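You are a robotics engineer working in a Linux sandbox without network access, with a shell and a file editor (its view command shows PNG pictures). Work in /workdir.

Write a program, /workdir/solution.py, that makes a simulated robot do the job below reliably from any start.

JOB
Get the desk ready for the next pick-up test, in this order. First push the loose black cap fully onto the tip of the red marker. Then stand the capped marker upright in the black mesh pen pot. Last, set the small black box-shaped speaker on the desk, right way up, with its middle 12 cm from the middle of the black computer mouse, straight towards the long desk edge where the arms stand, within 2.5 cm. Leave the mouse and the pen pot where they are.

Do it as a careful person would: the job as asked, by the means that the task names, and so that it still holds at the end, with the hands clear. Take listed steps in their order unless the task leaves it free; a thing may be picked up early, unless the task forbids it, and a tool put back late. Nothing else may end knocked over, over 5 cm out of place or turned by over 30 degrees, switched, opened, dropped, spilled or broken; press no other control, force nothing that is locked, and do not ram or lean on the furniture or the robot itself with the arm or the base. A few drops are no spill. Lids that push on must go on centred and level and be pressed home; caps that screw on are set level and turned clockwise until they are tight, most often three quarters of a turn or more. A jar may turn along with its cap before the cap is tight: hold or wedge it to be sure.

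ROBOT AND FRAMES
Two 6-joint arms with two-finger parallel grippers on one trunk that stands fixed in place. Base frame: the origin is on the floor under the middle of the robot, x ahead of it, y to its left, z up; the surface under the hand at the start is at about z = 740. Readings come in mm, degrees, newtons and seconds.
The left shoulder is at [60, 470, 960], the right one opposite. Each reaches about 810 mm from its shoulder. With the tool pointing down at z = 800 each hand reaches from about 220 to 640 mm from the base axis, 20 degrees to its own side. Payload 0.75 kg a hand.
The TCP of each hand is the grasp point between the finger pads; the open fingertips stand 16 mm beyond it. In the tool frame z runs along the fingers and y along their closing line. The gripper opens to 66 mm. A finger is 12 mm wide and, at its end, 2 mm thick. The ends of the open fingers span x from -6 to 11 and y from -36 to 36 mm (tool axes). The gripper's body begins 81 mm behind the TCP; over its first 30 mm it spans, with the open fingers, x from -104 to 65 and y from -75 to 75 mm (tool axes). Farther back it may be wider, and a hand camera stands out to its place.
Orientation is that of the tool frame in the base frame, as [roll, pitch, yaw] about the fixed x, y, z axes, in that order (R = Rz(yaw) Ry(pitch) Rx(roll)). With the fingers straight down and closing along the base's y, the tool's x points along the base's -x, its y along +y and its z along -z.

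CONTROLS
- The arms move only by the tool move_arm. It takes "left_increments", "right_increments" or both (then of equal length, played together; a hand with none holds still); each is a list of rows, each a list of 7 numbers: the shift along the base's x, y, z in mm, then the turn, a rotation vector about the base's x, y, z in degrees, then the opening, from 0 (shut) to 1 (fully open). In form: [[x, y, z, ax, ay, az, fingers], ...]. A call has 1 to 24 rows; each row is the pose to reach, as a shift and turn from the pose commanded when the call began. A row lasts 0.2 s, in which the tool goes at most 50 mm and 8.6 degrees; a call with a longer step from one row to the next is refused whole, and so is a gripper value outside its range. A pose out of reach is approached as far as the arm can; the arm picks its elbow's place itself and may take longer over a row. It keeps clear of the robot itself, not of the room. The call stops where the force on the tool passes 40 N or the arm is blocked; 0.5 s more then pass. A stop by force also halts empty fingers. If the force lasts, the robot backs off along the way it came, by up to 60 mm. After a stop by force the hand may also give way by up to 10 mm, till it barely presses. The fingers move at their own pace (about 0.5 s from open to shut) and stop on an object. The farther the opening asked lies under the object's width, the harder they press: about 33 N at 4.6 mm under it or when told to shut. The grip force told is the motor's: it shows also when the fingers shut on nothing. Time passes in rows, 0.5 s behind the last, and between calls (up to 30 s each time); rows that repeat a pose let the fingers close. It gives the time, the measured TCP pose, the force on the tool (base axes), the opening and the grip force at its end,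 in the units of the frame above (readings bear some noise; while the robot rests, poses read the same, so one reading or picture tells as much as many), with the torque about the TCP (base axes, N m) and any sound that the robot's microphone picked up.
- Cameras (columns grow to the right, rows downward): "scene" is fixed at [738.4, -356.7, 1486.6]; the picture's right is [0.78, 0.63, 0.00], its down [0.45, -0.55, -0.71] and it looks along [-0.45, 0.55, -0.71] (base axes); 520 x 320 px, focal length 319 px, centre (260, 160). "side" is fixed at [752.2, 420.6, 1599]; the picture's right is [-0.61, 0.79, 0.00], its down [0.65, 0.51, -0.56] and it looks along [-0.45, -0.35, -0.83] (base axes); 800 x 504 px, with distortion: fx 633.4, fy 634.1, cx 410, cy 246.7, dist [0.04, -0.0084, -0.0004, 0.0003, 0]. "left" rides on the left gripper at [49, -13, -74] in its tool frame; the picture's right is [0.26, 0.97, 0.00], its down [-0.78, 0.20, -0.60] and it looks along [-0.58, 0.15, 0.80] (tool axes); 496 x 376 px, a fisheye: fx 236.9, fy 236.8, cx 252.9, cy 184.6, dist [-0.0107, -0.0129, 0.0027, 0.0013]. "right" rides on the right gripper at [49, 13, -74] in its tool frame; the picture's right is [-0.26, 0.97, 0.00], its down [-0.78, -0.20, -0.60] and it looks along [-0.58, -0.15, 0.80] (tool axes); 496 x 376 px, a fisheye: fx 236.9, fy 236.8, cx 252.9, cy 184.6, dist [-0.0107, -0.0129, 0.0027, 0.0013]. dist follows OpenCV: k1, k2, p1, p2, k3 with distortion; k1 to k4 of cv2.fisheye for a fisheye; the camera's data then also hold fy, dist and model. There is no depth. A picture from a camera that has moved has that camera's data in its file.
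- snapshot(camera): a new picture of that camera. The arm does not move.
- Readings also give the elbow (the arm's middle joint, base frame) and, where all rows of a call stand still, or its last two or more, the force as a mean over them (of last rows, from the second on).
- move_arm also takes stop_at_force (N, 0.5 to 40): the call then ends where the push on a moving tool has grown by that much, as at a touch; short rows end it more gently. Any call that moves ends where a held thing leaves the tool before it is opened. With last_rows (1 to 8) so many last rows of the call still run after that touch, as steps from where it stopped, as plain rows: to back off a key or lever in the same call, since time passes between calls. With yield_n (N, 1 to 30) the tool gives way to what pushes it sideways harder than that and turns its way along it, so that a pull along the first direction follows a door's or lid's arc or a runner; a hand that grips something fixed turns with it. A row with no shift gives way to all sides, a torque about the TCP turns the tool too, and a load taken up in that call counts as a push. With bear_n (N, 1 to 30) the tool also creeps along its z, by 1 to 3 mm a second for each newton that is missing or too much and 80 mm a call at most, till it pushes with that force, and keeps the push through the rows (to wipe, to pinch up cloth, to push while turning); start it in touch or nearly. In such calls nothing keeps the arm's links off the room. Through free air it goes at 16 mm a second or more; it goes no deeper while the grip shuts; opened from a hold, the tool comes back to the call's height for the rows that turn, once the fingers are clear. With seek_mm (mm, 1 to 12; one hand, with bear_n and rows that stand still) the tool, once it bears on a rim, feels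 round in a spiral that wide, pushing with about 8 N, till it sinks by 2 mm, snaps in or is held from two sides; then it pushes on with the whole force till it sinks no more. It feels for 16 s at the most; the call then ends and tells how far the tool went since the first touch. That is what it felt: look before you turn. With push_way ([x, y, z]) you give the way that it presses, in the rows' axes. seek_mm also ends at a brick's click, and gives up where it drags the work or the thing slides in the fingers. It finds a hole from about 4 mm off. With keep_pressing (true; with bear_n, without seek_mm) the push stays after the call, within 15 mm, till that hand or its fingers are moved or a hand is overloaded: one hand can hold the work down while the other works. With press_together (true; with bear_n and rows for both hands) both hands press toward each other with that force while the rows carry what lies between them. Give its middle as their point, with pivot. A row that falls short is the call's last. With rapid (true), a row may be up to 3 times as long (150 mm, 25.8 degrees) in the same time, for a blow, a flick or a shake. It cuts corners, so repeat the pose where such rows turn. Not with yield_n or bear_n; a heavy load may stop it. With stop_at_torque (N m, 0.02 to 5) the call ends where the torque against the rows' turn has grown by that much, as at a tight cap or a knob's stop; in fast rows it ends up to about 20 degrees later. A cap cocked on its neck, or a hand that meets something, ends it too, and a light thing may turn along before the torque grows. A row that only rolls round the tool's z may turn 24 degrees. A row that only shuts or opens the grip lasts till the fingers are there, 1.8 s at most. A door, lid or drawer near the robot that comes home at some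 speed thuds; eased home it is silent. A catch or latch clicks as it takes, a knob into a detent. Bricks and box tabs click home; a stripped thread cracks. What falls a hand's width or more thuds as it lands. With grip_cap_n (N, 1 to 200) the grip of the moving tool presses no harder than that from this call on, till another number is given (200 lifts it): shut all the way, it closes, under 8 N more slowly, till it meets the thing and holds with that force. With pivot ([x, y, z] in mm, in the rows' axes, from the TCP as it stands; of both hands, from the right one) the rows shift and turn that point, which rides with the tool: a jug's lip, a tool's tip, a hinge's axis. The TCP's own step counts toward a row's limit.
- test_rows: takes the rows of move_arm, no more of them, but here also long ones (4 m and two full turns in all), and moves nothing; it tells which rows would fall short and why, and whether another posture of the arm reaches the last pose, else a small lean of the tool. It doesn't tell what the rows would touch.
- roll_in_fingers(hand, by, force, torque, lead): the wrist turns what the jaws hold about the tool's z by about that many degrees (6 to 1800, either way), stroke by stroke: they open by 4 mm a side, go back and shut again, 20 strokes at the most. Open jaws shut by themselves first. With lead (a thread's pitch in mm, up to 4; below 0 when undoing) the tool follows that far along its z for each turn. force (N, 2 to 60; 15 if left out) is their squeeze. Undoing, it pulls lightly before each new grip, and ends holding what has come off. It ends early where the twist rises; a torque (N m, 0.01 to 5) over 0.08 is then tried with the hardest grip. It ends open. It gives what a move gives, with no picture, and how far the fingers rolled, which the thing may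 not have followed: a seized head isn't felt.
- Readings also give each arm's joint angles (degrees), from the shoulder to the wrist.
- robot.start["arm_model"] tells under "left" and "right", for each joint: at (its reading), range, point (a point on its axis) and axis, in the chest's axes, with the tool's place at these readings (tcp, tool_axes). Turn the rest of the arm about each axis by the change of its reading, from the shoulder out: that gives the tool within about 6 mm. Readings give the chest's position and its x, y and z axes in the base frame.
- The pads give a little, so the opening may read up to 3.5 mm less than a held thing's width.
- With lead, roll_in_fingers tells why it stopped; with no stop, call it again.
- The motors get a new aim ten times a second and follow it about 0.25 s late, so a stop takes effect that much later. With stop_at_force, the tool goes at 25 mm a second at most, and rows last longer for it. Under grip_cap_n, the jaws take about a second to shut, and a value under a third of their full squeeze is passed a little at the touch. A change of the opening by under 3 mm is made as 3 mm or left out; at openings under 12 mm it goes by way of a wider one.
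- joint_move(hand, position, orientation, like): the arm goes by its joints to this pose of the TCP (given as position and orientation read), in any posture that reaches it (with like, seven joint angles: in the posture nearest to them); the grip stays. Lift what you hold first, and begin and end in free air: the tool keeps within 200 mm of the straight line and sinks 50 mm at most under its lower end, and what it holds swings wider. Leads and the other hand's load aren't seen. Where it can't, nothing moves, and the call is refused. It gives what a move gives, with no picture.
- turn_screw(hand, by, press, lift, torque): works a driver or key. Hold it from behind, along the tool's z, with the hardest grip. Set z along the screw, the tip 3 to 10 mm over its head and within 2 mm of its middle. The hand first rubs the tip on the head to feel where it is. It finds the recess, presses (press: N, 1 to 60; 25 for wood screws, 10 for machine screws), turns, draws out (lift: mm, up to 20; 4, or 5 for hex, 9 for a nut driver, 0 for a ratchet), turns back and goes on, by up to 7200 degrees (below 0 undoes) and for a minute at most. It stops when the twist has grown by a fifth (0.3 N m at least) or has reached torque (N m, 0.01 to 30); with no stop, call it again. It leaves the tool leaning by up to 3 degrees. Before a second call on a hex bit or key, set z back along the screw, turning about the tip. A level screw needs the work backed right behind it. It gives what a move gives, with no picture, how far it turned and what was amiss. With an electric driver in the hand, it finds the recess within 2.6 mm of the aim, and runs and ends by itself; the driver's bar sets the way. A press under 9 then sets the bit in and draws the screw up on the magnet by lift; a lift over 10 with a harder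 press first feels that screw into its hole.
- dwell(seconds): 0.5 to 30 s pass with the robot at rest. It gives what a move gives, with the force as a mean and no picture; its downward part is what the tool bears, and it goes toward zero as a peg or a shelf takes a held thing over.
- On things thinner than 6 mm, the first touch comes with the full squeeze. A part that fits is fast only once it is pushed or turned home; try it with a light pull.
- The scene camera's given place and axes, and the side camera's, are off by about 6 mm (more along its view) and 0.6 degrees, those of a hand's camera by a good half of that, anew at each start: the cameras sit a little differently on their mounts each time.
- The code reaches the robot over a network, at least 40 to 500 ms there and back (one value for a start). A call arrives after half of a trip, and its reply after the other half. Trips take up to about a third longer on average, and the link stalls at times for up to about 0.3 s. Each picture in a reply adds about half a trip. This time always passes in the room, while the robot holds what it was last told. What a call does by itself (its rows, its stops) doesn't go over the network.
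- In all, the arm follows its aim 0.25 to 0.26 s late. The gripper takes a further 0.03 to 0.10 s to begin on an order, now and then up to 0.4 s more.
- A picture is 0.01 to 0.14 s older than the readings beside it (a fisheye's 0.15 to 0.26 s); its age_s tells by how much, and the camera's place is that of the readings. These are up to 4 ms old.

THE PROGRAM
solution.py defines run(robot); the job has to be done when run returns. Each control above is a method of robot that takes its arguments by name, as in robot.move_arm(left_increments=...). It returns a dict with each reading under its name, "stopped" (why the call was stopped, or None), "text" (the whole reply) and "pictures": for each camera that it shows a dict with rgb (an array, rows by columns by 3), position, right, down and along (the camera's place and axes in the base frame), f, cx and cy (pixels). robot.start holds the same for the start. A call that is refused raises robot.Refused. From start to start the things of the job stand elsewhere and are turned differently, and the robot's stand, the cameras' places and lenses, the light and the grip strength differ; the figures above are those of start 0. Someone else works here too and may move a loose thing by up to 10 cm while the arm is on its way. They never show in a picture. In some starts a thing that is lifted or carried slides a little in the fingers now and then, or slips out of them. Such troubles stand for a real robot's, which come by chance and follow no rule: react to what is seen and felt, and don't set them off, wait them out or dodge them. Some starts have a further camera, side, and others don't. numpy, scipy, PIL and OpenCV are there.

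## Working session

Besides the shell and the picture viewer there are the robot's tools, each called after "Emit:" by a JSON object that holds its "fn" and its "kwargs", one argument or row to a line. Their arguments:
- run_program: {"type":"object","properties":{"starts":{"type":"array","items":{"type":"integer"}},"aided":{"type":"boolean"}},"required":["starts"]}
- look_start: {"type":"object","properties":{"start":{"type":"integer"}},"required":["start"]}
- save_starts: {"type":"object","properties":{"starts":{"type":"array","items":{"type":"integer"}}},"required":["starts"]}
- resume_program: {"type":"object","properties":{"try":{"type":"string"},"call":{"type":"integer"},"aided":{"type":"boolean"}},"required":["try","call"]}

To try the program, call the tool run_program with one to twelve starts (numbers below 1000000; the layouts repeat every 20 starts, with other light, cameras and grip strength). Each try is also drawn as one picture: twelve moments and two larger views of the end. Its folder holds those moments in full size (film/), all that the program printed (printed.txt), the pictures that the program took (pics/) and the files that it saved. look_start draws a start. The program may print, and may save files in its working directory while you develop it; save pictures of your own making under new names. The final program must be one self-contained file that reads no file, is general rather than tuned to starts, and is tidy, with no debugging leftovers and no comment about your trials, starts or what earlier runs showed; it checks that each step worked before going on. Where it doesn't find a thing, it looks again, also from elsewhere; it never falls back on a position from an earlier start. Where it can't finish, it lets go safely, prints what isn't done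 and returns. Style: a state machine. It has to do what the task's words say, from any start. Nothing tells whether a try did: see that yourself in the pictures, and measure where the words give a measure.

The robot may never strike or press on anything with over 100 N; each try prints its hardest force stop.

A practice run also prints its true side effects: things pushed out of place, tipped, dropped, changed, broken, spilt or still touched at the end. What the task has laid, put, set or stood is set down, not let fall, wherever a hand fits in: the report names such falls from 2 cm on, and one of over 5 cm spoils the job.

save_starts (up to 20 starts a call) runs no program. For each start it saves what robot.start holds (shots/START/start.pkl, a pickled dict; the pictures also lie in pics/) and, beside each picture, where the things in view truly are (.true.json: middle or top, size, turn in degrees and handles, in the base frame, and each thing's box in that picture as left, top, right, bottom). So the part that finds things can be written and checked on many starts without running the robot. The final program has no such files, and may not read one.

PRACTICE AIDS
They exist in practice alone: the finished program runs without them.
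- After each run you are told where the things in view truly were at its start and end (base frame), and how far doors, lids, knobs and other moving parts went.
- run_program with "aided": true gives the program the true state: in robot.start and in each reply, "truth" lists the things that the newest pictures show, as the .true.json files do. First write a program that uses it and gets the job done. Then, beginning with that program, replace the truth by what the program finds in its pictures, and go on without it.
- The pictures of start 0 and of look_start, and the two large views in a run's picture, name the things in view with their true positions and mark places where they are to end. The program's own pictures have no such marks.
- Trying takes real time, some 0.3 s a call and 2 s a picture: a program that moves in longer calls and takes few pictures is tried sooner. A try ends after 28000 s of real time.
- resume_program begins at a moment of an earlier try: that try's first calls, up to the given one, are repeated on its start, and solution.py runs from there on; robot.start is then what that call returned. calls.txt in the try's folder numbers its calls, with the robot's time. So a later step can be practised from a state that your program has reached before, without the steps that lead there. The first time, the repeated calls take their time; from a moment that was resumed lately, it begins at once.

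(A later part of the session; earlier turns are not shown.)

```bash
cd /workdir; cat src/d_arm.py
```

```text
# ---------------------------------------------------------------- arms

FULL_OPENING = 66.0
PLATFORM_EDGE, PLATFORM_TOP = 190.0, 860.0
PAD = np.array([2.5, 0, 0])     # middle line of the finger pads, in the tool's axes
FINGERTIP = 16.4


def finger_spheres():
    """Spheres (x, y, z, radius) that fill one finger; y counts from its pad."""
    spheres = []
    for z in (14, 9, 3, -4, -12, -21, -31, -42, -54, -66):
        low, high = -2.3 - 0.3 * (17 - z), 7.4 + 0.2 * (17 - z)
        thickness = min(1.5 + (0.42 if z > -25 else 0.66) * (17 - z), 44)
        radius = np.clip(thickness / 2, 2.5, 12)
        for x in np.linspace(low + radius, high - radius, 3 if z > 0 else 2):
            spheres += [(x, y, z, radius) for y in {radius, max(radius, thickness - radius)}]
    return np.array(spheres)


FINGER_SPHERES = finger_spheres()
HAND_SPHERES = np.array(
    [(x, y, -95, 22) for x in (-5, 15) for y in (-56, -28, 0, 28, 56)]
    + [(-80, 0, -108, 30), (-42, 0, -120, 20), (52, -14, -82, 19), (52, 14, -82, 19), (45, 0, -108, 22),
       (0, 0, -135, 36), (0, 0, -170, 38), (0, 0, -205, 40)], float)


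class Trouble(Exception):
    """A step did not go as planned; the desk has to be looked at again."""


@dataclass(eq=False)
class Held:
    """A thing in the fingers: the axes and origin of its outline, in the tool's axes."""
    shape: Shape
    axes: np.ndarray
    origin: np.ndarray

    def spheres(self):
        if self.shape is SPEAKER:
            centres, radius = grid([-13, 13], [-8, 8], [10]), 12
        else:
            front = CAP_LENGTH - CAP_DEPTH if self.shape is CAPPED else 0
            back = CAP_LENGTH if self.shape.name == 'cap' else MARKER_LENGTH
            centres, radius = grid(np.linspace(front - 5, 5 - back, int(back / 8)), [0], [0]), 7
        return np.insert(centres @ self.axes.T + self.origin, 3, radius, axis=1)


class Arm:
    """One arm: its kinematics, its latest readings and what it was last told."""
    SLACK = np.array([0.15, 1.0, 0.42, 0.15, 0.18, 0.1])    # what friction holds back of each joint's command
    STIFFNESS = np.array([175, 180, 380, 68, 110, 30])      # N m per radian
    ELBOW_OFFSET = 11.3

    def __init__(self, name, start):
        model = start['arm_model'][name]
        points = np.array(model['point'])
        self.name, self.side = name, 1 if name == 'left' else -1
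        self.shoulder = points[1] + start['chest position'][2] * Z
        self.upper, self.fore = norm(points[3] - points[1]), norm(points[5] - points[3])
        self.hand = norm(np.array(model['tcp']) - points[5])
        self.grip, self.held = 1.0, None
        self.skew = np.zeros(3)     # from the hand's axes as read to the true ones
        self.mount = np.zeros(3)    # from the camera's given place to the true one
        self.read(start)
        self.restart()

    def read(self, reply):
        self.position = np.array(reply[self.name + '_position'], float)
        self.axes = Rotation.from_euler('xyz', reply[self.name + '_orientation'], degrees=True).as_matrix()
        self.opening = reply[self.name + '_opening']
        self.joints = self.solve(self.position, self.axes)

    def restart(self):
        """Take the measured pose as the commanded one."""
        self.command, self.sag, self.slack = self.joints, np.zeros(6), np.zeros(6)

    def links(self, joints):
        """Elbow, wrist, TCP and tool axes."""
        q = np.moveaxis(joints, -1, 0)
        swing = about(Z, q[0])
        forearm = swing @ about(Y, q[1] + q[2])
        axes = forearm @ about(Z, q[3]) @ about(Y, q[4]) @ about(Z, q[5])
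        elbow = self.shoulder + self.upper * (swing @ about(Y, q[1] + self.ELBOW_OFFSET))[..., 2]
        wrist = elbow + self.fore * forearm[..., 2]
        return elbow, wrist, wrist + self.hand * axes[..., 2], axes

    def solve(self, position, axes):
        """Joint angles for tool poses; out of reach, the elbow comes out straight."""
        x, y, z = np.moveaxis(position - self.hand * axes[..., 2] - self.shoulder, -1, 0)
        bend = np.arccos(np.clip((x * x + y * y + z * z - self.upper ** 2 - self.fore ** 2)
                                 / (2 * self.upper * self.fore), -1, 1))
        lean = np.arctan2(np.hypot(x, y), z) - np.arctan2(self.fore * np.sin(bend),
                                                          self.upper + self.fore * np.cos(bend))
        swing, lean, bend = np.degrees([np.arctan2(y, x), lean, bend])
        m = inverse(about(Z, swing) @ about(Y, lean + bend)) @ axes
        wrist = np.degrees([np.arctan2(m[..., 1, 2], m[..., 0, 2]), np.arccos(np.clip(m[..., 2, 2], -1, 1)),
                            np.arctan2(m[..., 2, 1], -m[..., 2, 0])])
        return np.stack([swing, lean - self.ELBOW_OFFSET, bend + self.ELBOW_OFFSET, *wrist], -1)

    @staticmethod
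    def strain(joints):
        """How awkward postures are: under 1 is easy, infinite is not to be taken."""
        q = np.moveaxis(joints, -1, 0)
        cost = ((np.maximum(70 - q[2], 0) / 15) ** 2 + (np.maximum(q[2] - 130, 0) / 12) ** 2
                + (q[3] / 120) ** 4 + ((q[4] - 70) / 45) ** 4 + (q[5] / 155) ** 6)
        allowed = ((q[1] > -90) & (q[1] < 68) & (q[2] > 30) & (q[2] < 160) & (abs(q[3]) < 160)
                   & (q[4] > 14) & (q[4] < 121) & (abs(q[5]) < 166))
        return np.where(allowed, cost, np.inf)

    def jacobian(self, point):
        """Shift of a point that rides with the tool (mm), and turn (degrees), per degree of each joint."""
        _, _, positions, axes = self.links(self.joints + 0.01 * np.vstack([np.zeros(6), np.eye(6)]))
        points = positions + apply(axes, (point - positions[0]) @ axes[0])
        return np.hstack([points[1:] - points[0], turn_vector(axes[1:] @ axes[0].T)]).T / 0.01

    def lean_for(self, force, point):
        """How far the joints must be told beyond where they are, to push with a force at a point."""
        torques = np.degrees(self.jacobian(point)[:3]).T @ force / 1000
        return np.degrees(torques / self.STIFFNESS)

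    def spheres(self, joints=None, opening=None, loaded=True):
        """Centres and radii of spheres that fill the fingers, the hand, the arm and what it holds."""
        elbow, wrist, position, axes = self.links(self.joints if joints is None else joints)
        finger = FINGER_SPHERES + [0, (self.opening if opening is None else opening) / 2, 0, 0]
        load = [self.held.spheres()] if self.held and loaded else []
        local = np.vstack([finger, finger * [1, -1, 1, 1], *load, HAND_SPHERES])
        steps = np.linspace(0, 1, 7)[1:, None]
        centres = [local[:, :3] @ inverse(axes) + position[..., None, :],
                   wrist[..., None, :] + steps * (elbow - wrist)[..., None, :],
                   elbow[..., None, :] + steps * (self.shoulder - elbow)[..., None, :]]
        return np.concatenate(centres, -2), np.append(local[:, 3], np.full(12, 42))

    def as_read(self, axes):
        """The axes to be read when the hand truly has the given ones."""
        return turn(-self.skew) @ axes

    def lookout(self, target, distance=300):
        """A pose from which the hand's camera looks down on a point of the desk."""
        outward = unit(np.append(target - self.shoulder[:2], 0))
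        axes = frame(-outward, np.cross(Z, outward)) @ about(Y, 20)
        return np.append(target, DESK) - distance * axes[:, 2], axes


def gap_between(first, second):
    """The least gap between two sets of spheres; of the many small ones, every third is taken."""
    (a, a_radii), (b, b_radii) = [(centres[..., keep, :], radii[keep]) for centres, radii in (first, second)
                                  for keep in [(radii > 15) | (np.arange(len(radii)) % 3 == 0)]]
    return (norm(a[..., :, None, :] - b[..., None, :, :]) - a_radii[:, None] - b_radii).min((-1, -2))


def gap_to_room(spheres, things):
    """The least gap from spheres to the things and the robot's platform, and from the large ones to the desk."""
    centres, radii = spheres
    platform = np.maximum(centres[..., 0] - PLATFORM_EDGE, centres[..., 2] - PLATFORM_TOP)
    gaps = [platform[..., :-6] - radii[:-6], (centres[..., 2] - DESK - radii)[..., radii > 15]]
    gaps += [thing.distance(centres) - radii for thing in things]
    return np.min([gap.min(-1) for gap in gaps], axis=0)


def crowding(gap):
    """What a gap to the surroundings costs."""
    return np.where(gap > 3, (np.maximum(24 - gap, 0) / 8) ** 2, np.inf)


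class Body:
    """Moves the arms, making up for their joints' friction and sag."""

    def __init__(self, robot):
        self.robot = robot
        self.arms = [Arm(name, robot.start) for name in ('left', 'right')]
        self.heard = ''

    def other(self, arm):
        return self.arms[arm is self.arms[0]]

    def send(self, rows, **options):
        """One call; raises Trouble where it was stopped or a held thing is gone."""
        arguments = {arm.name + '_increments': np.asarray(table, float).tolist() for arm, table in rows.items()}
        reply = self.robot.move_arm(**arguments, **options)
        self.heard += str(reply.get('heard') or '')
        trouble = reply['stopped']
        for arm in self.arms:
            arm.read(reply)
            if arm in rows and (reply['stopped'] or options):
                arm.restart()
            if arm.held and arm.opening < 0.45 * arm.held.shape.size[1]:
                trouble = f'the {arm.held.shape.name} has slipped out of the {arm.name} hand'
                arm.held = None
        if trouble:
            raise Trouble(trouble)

    def command(self, targets):
        """Send joint commands, one list for each arm and all equally long, in rows short enough."""
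        tables = {arm: np.vstack([arm.command, joints]) for arm, joints in targets.items()}
        cuts = 1
        for arm, table in tables.items():
            _, _, positions, axes = arm.links(table)
            cuts = np.maximum(cuts, np.ceil(np.maximum(norm(np.diff(positions, axis=0)) / 44,
                                                       norm(turn_vector(axes[1:] @ inverse(axes[:-1]))) / 7.8)))
        tables = {arm: np.vstack([np.linspace(a, b, int(cut) + 1)[1:] for a, b, cut in zip(table, table[1:], cuts)])
                  for arm, table in tables.items()}
        for first in range(0, int(cuts.sum()), 24):
            rows = {}
            for arm, table in tables.items():
                _, _, positions, axes = arm.links(np.vstack([arm.command, table[first:first + 24]]))
                rows[arm] = np.insert(np.hstack([positions[1:] - positions[0], turn_vector(axes[1:] @ axes[0].T)]),
                                      6, arm.grip, axis=1)
                arm.command = table[first:first + 24][-1]
            self.send(rows)

    def follow(self, paths, free=True):
        """Take the joints along paths; in free air, learn from where they end how the arms sag."""
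        count = max(map(len, paths.values())) + 1
        targets, before = {}, {}
        for arm, path in paths.items():
            path = np.vstack([path, *[path[-1]] * (count - len(path))])
            slacks = [arm.slack]
            for step in np.diff(np.vstack([arm.joints, path]), axis=0):
                slacks.append(np.where(abs(step) > 0.02, np.sign(step) * arm.SLACK, slacks[-1]))
            targets[arm] = path + arm.sag + slacks[1:]
            before[arm] = arm.joints, slacks[-1]
        self.command(targets)
        for arm, (joints, slack) in before.items():
            lag = arm.command - arm.joints
            arm.slack = np.where(abs(arm.joints - joints) > 0.12, slack, np.clip(lag - arm.sag, -arm.SLACK, arm.SLACK))
            if free:
                arm.sag = lag - arm.slack

    def glide(self, arm, position, axes, step=25, free=True):
        """Move the tool in a straight line."""
        twist = turn_vector(axes @ arm.axes.T)
        count = int(max(norm(position - arm.position) / step, norm(twist) / 6)) + 1
        parts = np.linspace(0, 1, count + 1)[1:, None]
        path = arm.solve(arm.position + parts * (position - arm.position), turn(parts * twist) @ arm.axes)
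        if abs(np.diff(np.vstack([arm.joints, path]), axis=0)).max() > 60:
            raise Trouble(f'the {arm.name} wrist cannot follow a straight move')
        self.follow({arm: path}, free)

    def settle(self, arm, position, axes, within=1.0, lever=np.zeros(3)):
        """Correct what is left, at a point of the tool, with the joints of least friction if they will do."""
        weights = np.array([1, 1, 1, 0.8, 0.8, 0.8])
        for _ in range(5):
            point = arm.position + arm.axes @ lever
            error = np.append(position + axes @ lever - point, turn_vector(axes @ arm.axes.T))
            if norm(error[:3]) < within and norm(error[3:]) < max(within, 1):
                return
            slopes = arm.jacobian(point)
            for used in ([0, 3, 4, 5], [0, 2, 3, 4, 5], [0, 1, 2, 3, 4, 5]):
                step = np.zeros(6)
                step[used] = np.linalg.lstsq(slopes[:, used] * weights[:, None], error * weights, rcond=None)[0]
                rest = error - slopes @ step
                if norm(rest[:3]) < 0.6 * within and norm(rest[3:]) < 0.7:
                    break
            if norm(error[:3]) > 30 or abs(step).max() > 15:
                raise Trouble(f'the {arm.name} hand does not get to its place')
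            self.follow({arm: [arm.joints + step]})

    def reach(self, arm, position, axes, within=1.0, step=25, lever=np.zeros(3)):
        self.glide(arm, position, axes, step)
        self.settle(arm, position, axes, within, lever)

    def travel(self, arm, position, axes, things):
        """Go by the joints to a pose, lifting the hand on the way as far as the things need it."""
        goal = arm.solve(position, axes)
        other = self.other(arm).spheres()
        best = None
        for lift, fold in ((0, 0), (4, 0), (8, 0), (13, 0), (20, 0), (20, 15), (32, 25), (45, 45)):
            raised = np.array([0, -lift, fold, 0, 0, 0])
            corners = [arm.joints, arm.joints + raised, goal + raised, goal] if lift else [arm.joints, goal]
            path = np.vstack([np.linspace(a, b, int(np.max(abs(b - a) / [3, 3, 4, 6, 6, 7])) + 2)[1:]
                              for a, b in zip(corners, corners[1:])])
            spheres = arm.spheres(np.vstack([arm.joints, path]), max(arm.opening, arm.grip * FULL_OPENING))
            gaps = np.min([gap_to_room(spheres, things), gap_between(spheres, other),
                           (spheres[0][..., 2] - spheres[1] - DESK).min(-1)], axis=0)
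            steps = np.arange(len(gaps))
            needed = np.minimum(35, np.minimum(gaps[0] + 3 * steps, gaps[-1] + 3 * steps[::-1]) - 4)
            spare = (gaps - needed).min()
            if best is None or spare > best[0]:
                best = spare, path
            if spare >= 0:
                break
        if best[0] < -22:
            raise Trouble(f'there is no free way for the {arm.name} hand')
        self.follow({arm: best[1]})

    def touch_down(self, arm, position, axes):
        """Lower the tool lightly past a pose till the desk bears it; gives the height at which it does."""
        for depth in (6, 11, 16):
            self.glide(arm, position - depth * Z, axes, step=6, free=False)
            if arm.position[2] - (position[2] - depth) > 3:
                return arm.position[2]
        raise Trouble(f'the {arm.name} hand has not met the desk')

    def fingers(self, arm, opening):
        arm.grip = min(opening / FULL_OPENING, 1.0)
        if opening > 0:
            arm.held = None
        self.send({arm: [[0, 0, 0, 0, 0, 0, arm.grip]] * 2})
```

```bash
cd /workdir; cat src/e_eyes.py; cat v/lib.py v/t4.py v/ov.py
```

```text
# ---------------------------------------------------------------- looking

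class Eyes:
    """Finds things with all cameras, and keeps a map of where the desk is bare."""
    CELL = 10
    CELLS = grid(np.arange(150, 900, CELL), np.arange(-700, 800, CELL), [DESK]).reshape(75, 150, 3)

    def __init__(self, body):
        self.body = body
        self.hands = {arm.name: arm for arm in body.arms}
        self.cameras = [name for name in ('scene', 'side', 'left', 'right') if name in body.robot.start['pictures']]
        self.errors = {name: np.zeros(6) for name in self.cameras if name not in self.hands}
        self.free = np.zeros(self.CELLS.shape[:2])

    def picture(self, camera):
        return self.body.robot.snapshot(camera=camera)['pictures'][camera]

    def calibrate(self, arm, picture):
        """Find where the hand's camera truly sits, from its view of the open fingers."""
        sight = Sight(View(picture), finger_outline,
                      lambda v: (np.broadcast_to(arm.axes, v.shape + (3,)), arm.position - v @ arm.axes.T))
        first = search([sight], np.zeros(3), [0, 1, 2], *[np.arange(-10, 11, 2)] * 3)
        mount, _ = fit([sight], np.zeros(3), 10 * np.eye(3), first, (3, 2, 1, 1))
        if sight.score(mount) > 0.3:
            arm.mount = mount

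    def view(self, camera, picture=None, loaded=True, masked=None):
        """A camera's view, with the arms masked out, and what they hold too if `loaded`."""
        picture = picture or self.picture(camera)
        own = self.hands.get(camera)
        if own:
            view = View(picture, own.axes @ own.mount, own.position, own.skew, 3.0)
        else:
            view = View(picture, self.errors[camera][:3], skew=self.errors[camera][3:])
        for arm in masked or self.body.arms:
            centres, radii = arm.spheres(loaded=loaded)
            view.hide(centres, radii + (0.5 if arm is own else 8))
        return view

    @staticmethod
    def sightings(view, shapes, area=WORK_AREA):
        """All places where the shapes fit one view, but for those on a thing found before."""
        taken = np.zeros_like(view.open)
        found = []
        for name in dict.fromkeys(shape.name for shape in shapes):
            seen = []
            for thing in best_first(thing for shape in shapes if shape.name == name
                                    for thing in find(view, shape, area) if thing.score > shape.least):
                pixels = view.project(placed(view, thing.shape.outline, *view.unskew(*thing.pose(), thing.skew))[0])
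                if view.read(taken, (pixels + pixels.mean(0)) / 2).mean() < 0.6 or thing.shape.colour == RED:
                    seen.append((thing, pixels))
            if seen:
                cv2.fillConvexPoly(taken, cv2.convexHull(seen[0][1].round().astype(np.int32)), 1)
            found += [thing for thing, _ in seen]
        return found

    def survey(self, shapes, pictures=None):
        """The things that the cameras agree on, by name, each with the sum of its sightings' scores."""
        views = {camera: self.view(camera, pictures and pictures[camera]) for camera in self.cameras}
        found = {camera: self.sightings(view, shapes) for camera, view in views.items()}
        groups = {}
        for camera, things in found.items():
            for thing in things:
                group = {other: next((t for t in found[other] if t.near(thing, 45 + 10 * views[other].doubt, 25)), None)
                         for other in found}
                group = {other: t for other, t in {**group, camera: thing}.items() if t}
                score = sum(t.score - 0.6 * t.shape.least for t in group.values())
                if score > groups.get(thing.shape.name, (0,))[0]:
                    groups[thing.shape.name] = score, group
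        things = self.adjust(views, groups) if groups else {}
        self.map_desk(views.values(), things)
        return things

    def adjust(self, views, groups):
        """Place the things, and correct the cameras, so that all lines of sight meet."""
        cameras = list(views)
        middles = np.array([[0, 0, min(next(iter(group.values())).shape.size[2] / 2, 30)]
                            for _, group in groups.values()])
        rays = [(row, cameras.index(camera), views[camera].unskew(np.eye(3), thing.base + middles[row], thing.skew)[1])
                for row, (_, group) in enumerate(groups.values()) for camera, thing in group.items()]
        doubts = np.array([[3.5] * 3 + [3.0] * 3 if camera in self.hands else [7.0] * 3 + [0.55] * 3
                           for camera in cameras])

        def split(values):
            return values[:doubts.size].reshape(-1, 6), np.insert(values[doubts.size:].reshape(-1, 2), 2, DESK, axis=1)

        def residuals(values):
            errors, bases = split(values)
            misses = []
            for row, index, seen in rays:
                view = views[cameras[index]]
                point = view.unskew(np.eye(3), bases[row] + middles[row] - errors[index, :3],
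                                    view.skew + errors[index, 3:])[1]
                miss = np.cross(unit(seen - view.eye), point - view.eye) / 1.5
                misses.append(miss / (1 + dot(miss, miss) / 9) ** 0.35)
            return np.append(errors / doubts, misses)

        first = [np.median([thing.xy for thing in group.values()], axis=0) for _, group in groups.values()]
        errors, bases = split(least_squares(residuals, np.append(0 * doubts, first), max_nfev=40).x)
        for camera, error in zip(cameras, errors):
            if camera in self.errors and len(groups) > 2:
                self.errors[camera] = self.errors[camera] + error
        things = {}
        for base, (name, (score, group)) in zip(bases, groups.items()):
            camera = max(group, key=lambda c: group[c].score + (c in self.errors))
            heading = group[camera].heading + (views[camera].skew + errors[cameras.index(camera), 3:]
                                               - group[camera].skew)[2]
            things[name] = Thing(group[camera].shape, base, heading, score)
        return things

    def map_desk(self, views, things):
        """Note for each cell of the desk how far the nearest dark or unseen one is; small things do not count."""
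        bare = np.zeros(self.free.shape, bool)
        for view in views:
            pixels = view.project(view.unskew(np.eye(3), self.CELLS, view.skew)[1])
            if not view.fisheye:
                bare |= view.read(view.open * (cv2.dilate(view.maps[BLACK], np.ones((3, 3))) < 0.45), pixels) > 0.9
        for name in {'marker', 'cap', 'speaker'} & set(things):
            bare |= things[name].distance(self.CELLS) < things[name].shape.size[2] + 10
        self.free = self.CELL * cv2.distanceTransform(np.pad(bare, 1).astype(np.uint8), cv2.DIST_L2, 3)[1:-1, 1:-1]

    def room_at(self, points):
        """How far the desk is bare around points."""
        return View.read(self.free, (points[..., 1::-1] - self.CELLS[0, 0, 1::-1]) / self.CELL)

    def close_look(self, arm, thing, radius, shapes=None):
        """The thing as the hand's camera shows it from near by, or None."""
        view = self.view(arm.name)
        area = thing.xy + np.array([[-radius], [radius]])
        seen = [refine(view, thing)] + [t for shape in shapes or [thing.shape] for t in find(view, shape, area)]
        seen = max(seen, key=lambda t: t.score - 0.001 * norm(t.xy - thing.xy))
        if seen.score < seen.shape.least + 0.05:
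            return None
        arm.skew = seen.skew
        return seen


import sys,time,pickle,json,glob
for f in sorted(glob.glob('/workdir/src/[a-y]_*.py')): exec(compile(open(f).read(),f,'exec'))
exec(open('/workdir/v/ov.py').read())
np.set_printoptions(precision=1,suppress=True,linewidth=200)
NAMES={'marker':'red marker','cap':'red marker cap','mouse':'computer mouse','speaker':'small speaker','pot':'pen pot'}
def truth(s):
    th={}
    for c in('scene','side'):
        for t in json.load(open(f'/workdir/shots/{s}/pics/000_{c}.true.json'))['things']: th[t['name']]=t
    return th
class Fake:
    def __init__(s,k): s.start=pickle.load(open(f'/workdir/shots/{k}/start.pkl','rb'))
exec(open('v/lib.py').read())
for drop in(False,True):
  E=[]
  for s in range(20):
    r=Fake(s); T=truth(s); t0=time.time()
    if drop: del r.start['pictures']['side']
    b=Body(r); e=Eyes(b)
    for a in b.arms: e.calibrate(a,r.start['pictures'][a.name])
    th=e.survey([MOUSE,POT,SPEAKER,MARKER,CAP],r.start['pictures']); line=f'{s:2d}'
    for n in NAMES:
        t=T[NAMES[n]]; g=th.get(n)
        if g: d=g.xy-t['centre'][:2]; E.append(d); line+=f' | {n[:3]} {g.score:.2f} {d[0]:3.0f} {d[1]:3.0f} {wrap(g.heading-t["yaw"]-(0 if n=="speaker" else 90),g.shape.period or 1):3.0f}'
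        else: line+=f' | {n[:3]} ------------'
    print(line,'%.1fs'%(time.time()-t0),b.arms[0].mount)
  print('rms',np.sqrt((np.array(E)**2).mean(0)))
def crop(view,rgb,outl,size=300,pad=1.5):
    pts,nr,col=outl; uv=view.project(pts); c=(uv.min(0)+uv.max(0))/2; h=max((uv.max(0)-uv.min(0)).max()*pad/2,16); k=size/2/h
    M=np.float32([[k,0,size/2-k*c[0]],[0,k,size/2-k*c[1]]])
    im=cv2.warpAffine(np.clip(rgb.astype(float)**0.7*5.3,0,255).astype(np.uint8)[...,::-1],M,(size,size),flags=cv2.INTER_CUBIC)
    for p,o in zip(uv,view.read(view.open,uv)): cv2.circle(im,tuple(((p-c)*k+size/2).round().astype(int)),1,(0,255,0) if o>0.9 else (255,0,255),-1)
    return im
def thing_crop(view,rgb,t,**kw):
    im=crop(view,rgb,placed(view,t.shape.outline,*view.unskew(*t.pose(),t.skew)),**kw); cv2.putText(im,f'{t.shape.name} {t.score:.2f} r{t.rise:.0f}',(3,14),0,0.5,(255,0,0),1); return im
def sheet(ims,cols,name):
    ims=list(ims)+[np.zeros_like(ims[0])]*(-len(ims)%cols)
    cv2.imwrite(name,np.vstack([np.hstack(ims[i:i+cols]) for i in range(0,len(ims),cols)]))
```

```bash
cd /workdir; cat dev/join.py; echo ------; cat dev/e9.py; echo -----; cat dev/a5.py | head -80; ls runs/010_start3 runs/005_start3; cat runs/010_start3/printed.txt | tail -30
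```

```text
RES=0.4
def frame(a,y): y=unit(y-a*(a@y)); return np.column_stack([a,y,np.cross(a,y)])
def strip(cam,p0,d,s0,s1,half=24):
    n=unit(np.cross(d,p0-cam.pos)); S,T=np.meshgrid(np.arange(s0,s1,RES),np.arange(-half,half+1e-6,RES))
    uv=cam.project(p0+S[...,None]*d+T[...,None]*n).astype(np.float32)
    h,w=cam.rgb.shape[:2]
    ok=(uv[...,0]>0)&(uv[...,0]<w-1)&(uv[...,1]>0)&(uv[...,1]<h-1)
    return cv2.remap(cam.rgb,uv[...,0],uv[...,1],cv2.INTER_LINEAR).astype(np.float32),ok,S[0],T[:,0],n
def redness(im): return (im[...,0]-np.maximum(im[...,1],im[...,2]))/(im[...,0]+im[...,1]+25)
def see_marker(cam,tip,d):
    im,ok,s,t,n=strip(cam,tip,-d,-22,62); red=(redness(im)>0.33)&ok
    red=cv2.morphologyEx(red.astype(np.uint8),cv2.MORPH_CLOSE,np.ones((9,3),np.uint8))
    k,lab,st,_=cv2.connectedComponentsWithStats(red)
    if k<2 or st[1:,4].max()<150: return None
    m=lab==1+np.argmax(st[1:,4]); w=m.sum(0)*RES; cols=np.nonzero(w)[0]; c=(m*t[:,None]).sum(0)/np.maximum(m.sum(0),1)
    s0=s[cols[0]]; use=(w>0)&(s>s0+3)&(s<s0+42)&ok[np.clip(((c-t[0])/RES).astype(int)+np.array([[-18],[18]]),0,len(t)-1),np.arange(len(s))].all(0)
    if use.sum()<15: return None
    f=np.polyfit(s[use],c[use],1)
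    for _ in range(3):
        wgt=1/(0.3+abs(c-np.polyval(f,s))); f=np.polyfit(s[use],c[use],1,w=wgt[use])
    return dict(n=n,s0=s0,lo=s[use][0],hi=s[use][-1],f=f,im=im,s=s,t=t,w=w)
def see_cap(cam,mouth,c,slopes=np.arange(-0.2,0.201,0.01)):
    im,ok,s,t,n=strip(cam,mouth,-c,-22,40); g=np.log(cv2.GaussianBlur(im.max(2),(0,0),0.8)+12)
    G=np.zeros_like(g); G[2:-2]=g[4:]-g[:-4]; G=np.clip(G,-0.9,0.9)*cv2.erode(ok.astype(np.uint8),np.ones((7,3),np.uint8))
    dark=np.clip((np.log(75)-g)/0.3,0,1)*ok
    best=None
    for sl in slopes:
        M=np.float32([[1,0,0],[sl,1,sl*s[0]/RES]]); Gs=cv2.warpAffine(G,M,G.shape[::-1],flags=cv2.INTER_LINEAR|cv2.WARP_INVERSE_MAP)
        Ds=cv2.warpAffine(dark,M,G.shape[::-1],flags=cv2.INTER_LINEAR|cv2.WARP_INVERSE_MAP)
        for W in range(28,38):
            E=(Gs[W:]-Gs[:-W])*Ds[W//2:W//2-W]; sc=E.sum(1); i=np.argmax(sc)
            if best is None or sc[i]>best[0]: best=(sc[i],sl,t[i]+W*RES/2,W*RES,E[i],Ds[i+W//2-6:i+W//2+7].mean(0))
    sc,sl,t0,W,E,D=best
    if sc<15: return None
    on=np.nonzero(E>0.5)[0]; k=np.argmax(np.cumsum(0.5-D[:on[len(on)//2]+1]))
    return dict(n=n,s0=s[k],lo=s[on[0]],hi=s[on[-1]],f=np.array([sl,t0]),im=im,s=s,t=t,w=W,sc=sc)
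def draw(ms,name):
    out=[]
    for m in ms:
        im=np.zeros((363,640,3),np.uint8)
        if m:
            a=cv2.resize(m['im'].astype(np.uint8)[...,::-1],None,fx=3,fy=3); im[:,:a.shape[1]]=a[:,:640]
            px=lambda s:(int((s-m['s'][0])/RES*3+1),int((np.polyval(m['f'],s)-m['t'][0])/RES*3+1))
            cv2.line(im,px(m['lo']),px(m['hi']),(0,255,0)); cv2.circle(im,px(m['s0']),3,(255,255,0))
        out.append(im)
    cv2.imwrite(name,np.vstack([np.hstack(out[:2]),np.hstack(out[2:])]))
def refit(m,p,d,bulge,cam):
    v=unit(p-cam.pos); k=abs(v@d); s0=m['s0']+bulge*k/np.sqrt(1-k*k)
    return p-d*s0+m['n']*np.polyval(m['f'],s0),unit(d-m['n']*m['f'][0])
class Join:
    def __init__(s,b,M,C,tip,m,mouth,c): s.b,s.M,s.C,s.tip,s.m,s.mouth,s.c=b,M,C,tip,m,mouth,c; s.dp=np.zeros(3); s.dr=np.zeros(3); s.k=0
    def look(s,own):
        M,C=s.M,s.C; cm,cc=Cam(s.b.snap(M.name)),Cam(s.b.snap(C.name))
        tip,m=M.p+M.R@s.tip,M.R@s.m; mouth,c=C.p+C.R@s.mouth,C.R@s.c
        a=see_marker(cm,tip,m); b_=see_cap(cc,mouth,c,np.arange(-0.04,0.041,0.01))
        if own:
            tip,m=refit(a,tip,m,0,cm); s.tip,s.m=M.R.T@(tip-M.p),M.R.T@m
            mouth,c=refit(b_,mouth,c,6.5,cc); s.mouth,s.c=C.R.T@(mouth-C.p),C.R.T@c
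            print('own',s.tip,s.m*100,s.mouth,s.c*100,b_['w'])
        D=rotv(s.dr); tip2,m2=tip-s.dp,D.T@m; mouth2,c2=mouth+s.dp,D@c
        u=see_marker(cc,tip2,m2); v=see_cap(cm,mouth2,c2)
        s.k+=1; draw([a,b_,u,v],f'j{s.k:02d}.png')
        A=[np.eye(6)*0.1]; y=[np.zeros(6)]
        for o,sg,d,cam,bul in((u,-1,m2,cc,0),(v,1,c2,cm,6.5)):
            if not o: print('unseen'); continue
            print('   seen',sg,'s0 %.1f lo %.1f hi %.1f'%(o['s0'],o['lo'],o['hi']),'angle %.1f t %.1f'%(np.degrees(o['f'][0]),o['f'][1]),o['w'] if sg>0 else '')
            for x in(o['lo'],o['hi']):
                A.append([sg*np.r_[o['n'],np.radians(np.cross(-d*x,o['n']))]/0.4]); y.append([np.polyval(o['f'],x)/0.4])
            if own:
                p=tip2 if sg<0 else mouth2; q,_=refit(o,p,d,bul,cam); w=unit(np.cross(o['n'],p-cam.pos))
                A.append([sg*np.r_[w,0,0,0]/3]); y.append([w@(q-p)/3])
        x=np.linalg.lstsq(np.vstack(A),np.concatenate(y),rcond=None)[0]; s.dp+=x[:3]; s.dr+=x[3:]
        mouth2,c2=mouth+s.dp,rotv(s.dr)@c; e=mouth2-tip; gap=e@m
        print('dp',s.dp,'dr',s.dr,'gap %.1f'%gap,'lateral',e-gap*m,'angle',np.degrees(np.cross(-c2,m)))
        return gap
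    def goal(s,gap):
        M,C=s.M,s.C; tip,m=M.p+M.R@s.tip,M.R@s.m; c=rotv(s.dr)@C.R@s.c
        R=rotv(np.degrees(np.cross(-c,m)))@C.R
        return tip+gap*m-s.dp-R@s.mouth,R
------
def show(b):
    for n in('red marker','red marker cap'):
        if n in b.T: t=b.T[n]; print('   ',n[-3:],t['centre'],t['yaw'],t['tilt'],end='')
    print('  dist %.1f'%np.linalg.norm(np.array(b.T['red marker']['centre'])-b.T['red marker cap']['centre']))
def extra(r): return {k:v for k,v in r.items() if k in('heard','stopped')}
def run(robot):
    st=pickle.load(open('/workdir/shots/3/start.pkl','rb')); r=robot.dwell(seconds=0.5); robot.start={**st,**r}
    b=Bot(robot); C,M=b.arm['left'],b.arm['right']; C.grip=M.grip=0
    K=np.array([170,170,300,80,100,60.]); out=[]
    def tau(A,r):
        J=A.jac(A.q); J[:3]*=57.3/1000
        return J.T@np.r_[r[A.name+'_wrist_force'],r[A.name+'_ft_torque']]
    try:
        a=unit([.77,.44,.46]); b.snap('right'); show(b)
        m=np.array([np.cos(np.radians(20)),0,np.sin(np.radians(20))]); P=M.p+M.R@(np.array([0,0,11])+55*m)
        q0={A:A.q.copy() for A in(C,M)}; t0={A:tau(A,r) for A in(C,M)}
        qa=C.ik(C.p-a*30,C.R,C.q)
        for k,F in enumerate([0,3,6,9,12,15,18,21,24,27,22,17,12,7,2,0]):
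            args={}
            for A,sg in((C,-1),(M,1)):
                J=A.jac(A.q); J[:3]*=57.3/1000; f=sg*F*a
                t=J.T@np.r_[f,np.cross(P-A.p,f)/1000]
                q=(q0[A] if A is M else q0[A]+(qa-q0[A])*min(1,(k+1)/4))+np.degrees(t/K); p,R=A.fk(q)
                w=np.r_[p-A.cmd[0],logv(R@A.cmd[1].T)]
                args[A.name+'_increments']=[[*map(float,w*i/4),0] for i in(1,2,3,4,4,4)]; A.cmd=(p,R); A.qc=q
            r=b.take(robot.move_arm(**args)); print(F,extra(r),'F %.1f %.1f'%(C.force@a,M.force@a))
            for A in(C,M):
                out.append((A.name,A.qc-A.q,tau(A,r)))
                print('   ',A.name[0],'dq',A.q-q0[A],'lag',A.qc-A.q,'tau',tau(A,r))
            if k%3==0 or r.get('heard'): b.snap('right'); show(b)
            if r['stopped']: break
        for h in('left','right'):
            X=np.array([o[1] for o in out if o[0]==h]); Y=np.array([o[2] for o in out if o[0]==h]); pickle.dump(out,open('k.pkl','wb'))
            print(h,np.array([np.polyfit(np.radians(X[:,j]),Y[:,j],1)[0] for j in range(6)]))
        b.snap('left')
    finally:
        b.save()
-----
exec(open('dev/base.py').read()); exec(open('dev/arm.py').read())
st=pickle.load(open('shots/3/start.pkl','rb')); C=Arm('left',st); M=Arm('right',st)
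def frame(a,y): y=unit(y-a*(a@y)); return np.column_stack([a,y,np.cross(a,y)])
m=np.array([np.cos(np.radians(20)),0,np.sin(np.radians(20))]); c=np.array([np.sin(np.radians(35)),0,np.cos(np.radians(35))])
tipM=np.array([0,0,11])+58*m; mouthC=np.array([0,0,8])+37*c
rng=np.random.default_rng(0); out=[]
for i in range(150000):
    P=rng.uniform([300,-150,860],[520,150,1050]); a=unit(rng.normal(size=3)); 
    RM=frame(a,rng.normal(size=3))@frame(m,np.array([0,1.,0])).T
    if RM[2,2]>-0.6: continue
    ang=rng.choice([-1,1])*rng.uniform(60,120)
    RC=frame(-a,rotv(a*ang)@RM[:,1])@frame(c,np.array([0,1.,0])).T
    qm=M.ik(P-RM@tipM,RM); qc=C.ik(P+a*20-RC@mouthC,RC)
    cost=0
    for q in(qm,qc): cost+=((q[2]-95)/30)**2+((q[4]-70)/30)**4+(q[3]/110)**4+(q[5]/130)**4
    out.append((cost,P,a,ang,qm,qc,RM[:,2],RC[:,2]))
out.sort(key=lambda x:x[0])
for o in out[:14]: print(round(o[0],2),o[1],o[2].round(2)*10,round(o[3]),o[4],o[5],o[6]*10,o[7]*10)
runs/005_start3:
calls.txt
film
film.png
log.pkl
pics
printed.txt
s01_left_.png
s02_right_.png
s03_side_.png
s04_scene_.png
solution.py

runs/010_start3:
calls.txt
film
film.png
k.pkl
log.pkl
pics
printed.txt
s01_right_.png
s02_right_.png
s03_right_.png
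s04_right_.png
s05_right_.png
s06_right_.png
s07_right_.png
s08_left_.png
solution.py
    r dq [-0.3  0.1 -0.6  0.4 -0.3 -0.7] lag [-1.5 -1.8 -0.7 -2.5 -0.   0.7] tau [ 3.8  5.4  8.1  3.   1.1 -0.1]
24 {'stopped': None} F 18.7 -20.4
    l dq [-4.  -1.2  4.6 -2.5 -3.5  3.4] lag [-3.   2.5  0.2  0.9  1.2 -0.9] tau [ 9.3 -4.2 -4.3 -0.8 -2.6  0.1]
    r dq [-0.4  0.1 -0.6 -0.4 -0.5 -0.1] lag [-1.7 -2.  -0.9 -2.   0.1  0.2] tau [5.7 4.9 6.6 3.  0.6 0. ]
27 {'stopped': None} F 20.1 -20.6
    l dq [-4.3 -1.   4.7 -2.6 -3.4  3.4] lag [-3.1  2.5  0.3  1.1  1.2 -0.9] tau [ 9.6 -4.9 -5.4 -1.3 -2.8  0.1]
    r dq [-0.5  0.1 -0.7 -0.3 -0.6 -0.6] lag [-1.8 -2.2 -1.  -2.4  0.1  0.7] tau [ 6.1  5.9  6.9  3.1  0.3 -0. ]
    ker [298.0, -11.0, 952.0] -58.0 62    cap [334.0, 15.0, 975.0] -69.0 62  dist 50.0
22 {'stopped': None} F 13.7 -18.2
    l dq [-4.4 -1.   4.8 -2.6 -3.2  3.2] lag [-2.3  2.2 -0.   0.9  0.8 -0.7] tau [ 6.8 -2.6 -2.5 -0.5 -1.3  0. ]
    r dq [-0.5  0.  -0.8 -0.3 -0.7 -0.6] lag [-1.4 -1.8 -0.6 -1.9  0.3  0.6] tau [ 3.6  5.5  7.   2.4  0.6 -0.2]
17 {'stopped': None} F 7.5 -5.7
    l dq [-4.4 -1.   4.7 -2.5 -3.3  3. ] lag [-1.4  1.8 -0.1  0.6  0.5 -0.5] tau [ 3.5 -1.7 -1.5 -0.2 -0.6  0.1]
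    r dq [-0.4 -0.  -0.6 -0.8 -0.7  0. ] lag [-1.  -1.4 -0.4 -0.9  0.4  0. ] tau [ 3.9  2.3  1.3  1.  -1.1 -0.1]
12 {'stopped': None} F 4.1 -4.8
    l dq [-4.4 -1.1  4.7 -2.5 -3.3  3.1] lag [-0.6  1.5 -0.3  0.4  0.3 -0.6] tau [ 2.1 -0.5  0.3  0.3  0.1  0.1]
    r dq [-0.4  0.  -0.7 -0.8 -0.6  0.1] lag [-0.6 -1.  -0.1 -0.4  0.4 -0. ] tau [ 2.3  1.3  1.3  0.7 -0.3 -0.1]
    ker [298.0, -11.0, 953.0] -58.0 62    cap [334.0, 15.0, 976.0] -70.0 62  dist 50.0
7 {'stopped': None} F -2.0 0.9
    l dq [-4.5 -1.   4.5 -2.3 -3.5  3. ] lag [ 0.2  1.  -0.4  0.   0.1 -0.5] tau [-0.4  1.   0.9  0.3 -0.1 -0. ]
    r dq [-0.5 -0.  -0.6 -0.8 -0.6  0.1] lag [-0.1 -0.5  0.2  0.1  0.5 -0.1] tau [ 1.1  0.2 -0.7  0.1 -0.9 -0. ]
2 {'stopped': None} F -5.3 3.5
    l dq [-4.6 -1.   4.5 -2.3 -3.8  2.9] lag [ 1.1  0.7 -0.6 -0.2  0.2 -0.4] tau [-2.5  1.9  2.1  0.7  1.   0.1]
    r dq [-0.5 -0.  -0.6 -0.9 -0.3  0.1] lag [ 0.3 -0.1  0.5  0.7  0.3 -0.1] tau [-0.5 -1.6 -1.5 -0.5 -0.5 -0. ]
0 {'stopped': None} F -7.5 10.7
    l dq [-4.6 -1.   4.5 -2.2 -3.8  3. ] lag [ 1.4  0.5 -0.6 -0.4  0.1 -0.5] tau [-3.3  2.4  2.1  0.7  0.6  0. ]
    r dq [-0.5 -0.1 -0.5 -0.9 -0.6  0.1] lag [ 0.5  0.1  0.5  0.9  0.6 -0.1] tau [ 0.4 -2.7 -4.9 -1.3 -1.4  0. ]
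    ker [299.0, -12.0, 952.0] -58.0 62    cap [335.0, 14.0, 976.0] -70.0 62  dist 50.5
left [-167.4 -145.9 -351.   -64.4 -104.3  -10.1]
right [-144.6 -202.  -439.9  -69.3 -246.8   -8.8]
```

View /workdir/start0/pics/000_side.png

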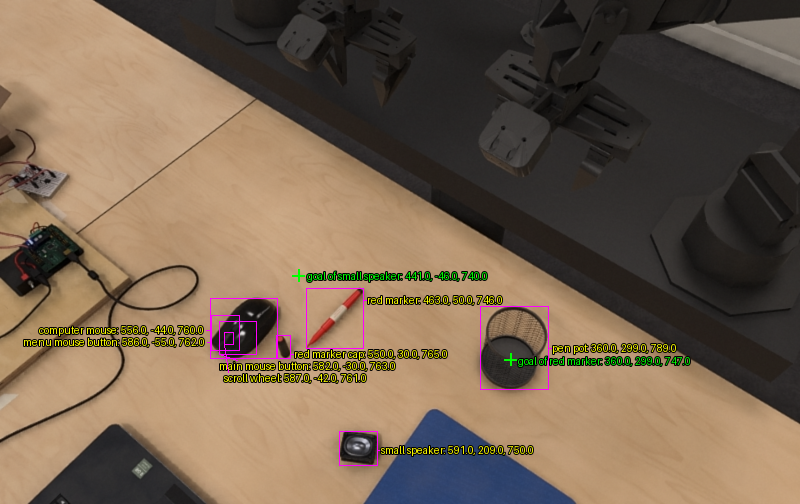

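```bash
cd /workdir; python3 - <<'E'
import json
d=json.load(open('shots/0/pics/000_side.true.json'))
print({k:(v if k!='things' else len(v)) for k,v in d.items()})
for t in d['things']: print(t)
E
cat tabul.py; cat dev/base.py | head -70
```

```text
{'time_s': 0.0, 'things': 9}
{'name': 'red marker', 'centre': [463.0, 50.0, 746.0], 'size': [12.0, 12.0, 126.0], 'yaw': -90.0, 'tilt': 90, 'foot_top_z': [740.0, 752.0], 'box': [306, 288, 363, 348]}
{'name': 'pen pot', 'centre': [360.0, 299.0, 789.0], 'size': [80.0, 80.0, 98.0], 'yaw': -23.0, 'tilt': 0, 'foot_top_z': [740.0, 838.0], 'box': [480, 306, 548, 389]}
{'name': 'small speaker', 'centre': [591.0, 209.0, 750.0], 'size': [46.0, 35.0, 20.0], 'yaw': 121.0, 'tilt': 0, 'foot_top_z': [740.0, 759.0], 'box': [339, 431, 377, 465]}
{'name': 'desk', 'top': [645.0, -300.0, 740.0], 'size': [2360.0, 890.0], 'yaw': -90.0}
{'name': 'computer mouse', 'centre': [556.0, -44.0, 760.0], 'size': [62.0, 106.0, 39.0], 'yaw': -89.0, 'tilt': 0, 'foot_top_z': [740.0, 779.0], 'box': [210, 298, 277, 358]}
{'name': 'red marker cap', 'centre': [550.0, 30.0, 765.0], 'size': [13.0, 13.0, 50.0], 'yaw': -90.0, 'tilt': 0, 'foot_top_z': [740.0, 789.0], 'box': [276, 335, 290, 358]}
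{'name': 'main mouse button', 'centre': [582.0, -30.0, 763.0], 'handles': [[585.0, -24.0, 767.0]], 'moves': 'turns', 'axis': [-0.03, 1.0, 0.0], 'pivot': [544.0, -44.0, 776.0], 'now': -0.0, 'shut_open': [0.0, 2.0], 'box': [219, 321, 256, 354]}
{'name': 'scroll wheel', 'centre': [587.0, -42.0, 761.0], 'handles': [[587.0, -42.0, 772.0]], 'moves': 'turns', 'axis': [-0.03, 1.0, 0.0], 'pivot': [587.0, -42.0, 761.0], 'now': -0.0, 'shut_open': [0.0, 360.0], 'box': [224, 332, 233, 344]}
{'name': 'menu mouse button', 'centre': [586.0, -55.0, 762.0], 'handles': [[586.0, -58.0, 765.0]], 'moves': 'turns', 'axis': [-0.03, 1.0, 0.0], 'pivot': [544.0, -44.0, 776.0], 'now': -0.0, 'shut_open': [0.0, 2.0], 'box': [211, 315, 239, 350]}
import json,glob,pickle,os,numpy as np
for s in range(20):
    th={}
    seen={}
    for c in ['scene','side','left','right']:
        f=f'shots/{s}/pics/000_{c}.true.json'
        if not os.path.exists(f): continue
        for t in json.load(open(f))['things']:
            th[t['name']]=t; seen.setdefault(t['name'],[]).append(c[:2])
    st=pickle.load(open(f'shots/{s}/start.pkl','rb'))
    print('---',s, list(st['pictures']), st['left_position'], st['right_position'], st['chest position'], st['chest axes'][0], st['pictures']['scene']['position'], st['pictures']['scene']['f'])
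    for n,t in th.items():
        if 'button' in n or 'wheel' in n: continue
        print('   ',n,t.get('centre',t.get('top')),t.get('size'),t.get('yaw'),t.get('tilt'),seen[n])
import numpy as np, cv2, pickle, time, os
from scipy.spatial.transform import Rotation as Rot
np.set_printoptions(precision=1, suppress=True, linewidth=200)
def unit(v):
    v=np.asarray(v,float); return v/np.linalg.norm(v)
def tool_R(z,y):
    z=unit(z); y=np.asarray(y,float); y=unit(y-z*(y@z)); return np.column_stack([np.cross(y,z),y,z])
class Dev:
    def __init__(s,robot):
        s.r=robot; s.last=robot.start; s.log=[]; s.open={h:min(1,robot.start[h+'_opening']/66) for h in('left','right')}
    def pose(s,h):
        return np.array(s.last[h+'_position'],float),Rot.from_euler('xyz',s.last[h+'_orientation'],degrees=True).as_matrix()
    def rec(s,tag,r):
        s.last={**s.last,**r}; s.log.append((tag,r)); return r
    def rel(s,h,d=(0,0,0),rv=(0,0,0),op=None,step=30,hold=0,**kw):
        d=np.array(d,float); rv=np.array(rv,float)
        if op is not None: s.open[h]=op
        n=int(max(1,np.ceil(np.linalg.norm(d)/step),np.ceil(np.linalg.norm(rv)/8)))
        k=int(np.ceil(n/20)); n=int(np.ceil(n/k))
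        for _ in range(k):
            rows=[[*(d/k*i/n),*(rv/k*i/n),s.open[h]] for i in range(1,n+1)]
            rows+=[rows[-1]]*hold
            r=s.rec('move',s.r.move_arm(**{h+'_increments':[[float(x) for x in w] for w in rows]},**kw))
            if r['stopped']: print('STOP',r['stopped']); break
        return r
    def goto(s,h,p,R,it=2,op=None,verbose=False,**kw):
        for i in range(it):
            p0,R0=s.pose(h)
            r=s.rel(h,p-p0,Rot.from_matrix(R@R0.T).as_rotvec(degrees=True),op,**kw)
            p0,R0=s.pose(h)
            if verbose or i==it-1: print(h,'goto',np.array(p),'err',p0-p,Rot.from_matrix(R0@R.T).as_rotvec(degrees=True),'F',r[h+'_wrist_force'],'q',r[h+'_joint angles'],'t',r['t'])
        return r
    def snap(s,c,tag=''):
        return s.rec('snap '+c+' '+tag,s.r.snapshot(camera=c))
    def truth(s):
        t=s.last.get('truth'); 
        if isinstance(t,dict): t=t.get('things',t)
        return {x['name']:x for x in t}
    def save(s):
        pickle.dump(s.log,open('log.pkl','wb'))
```

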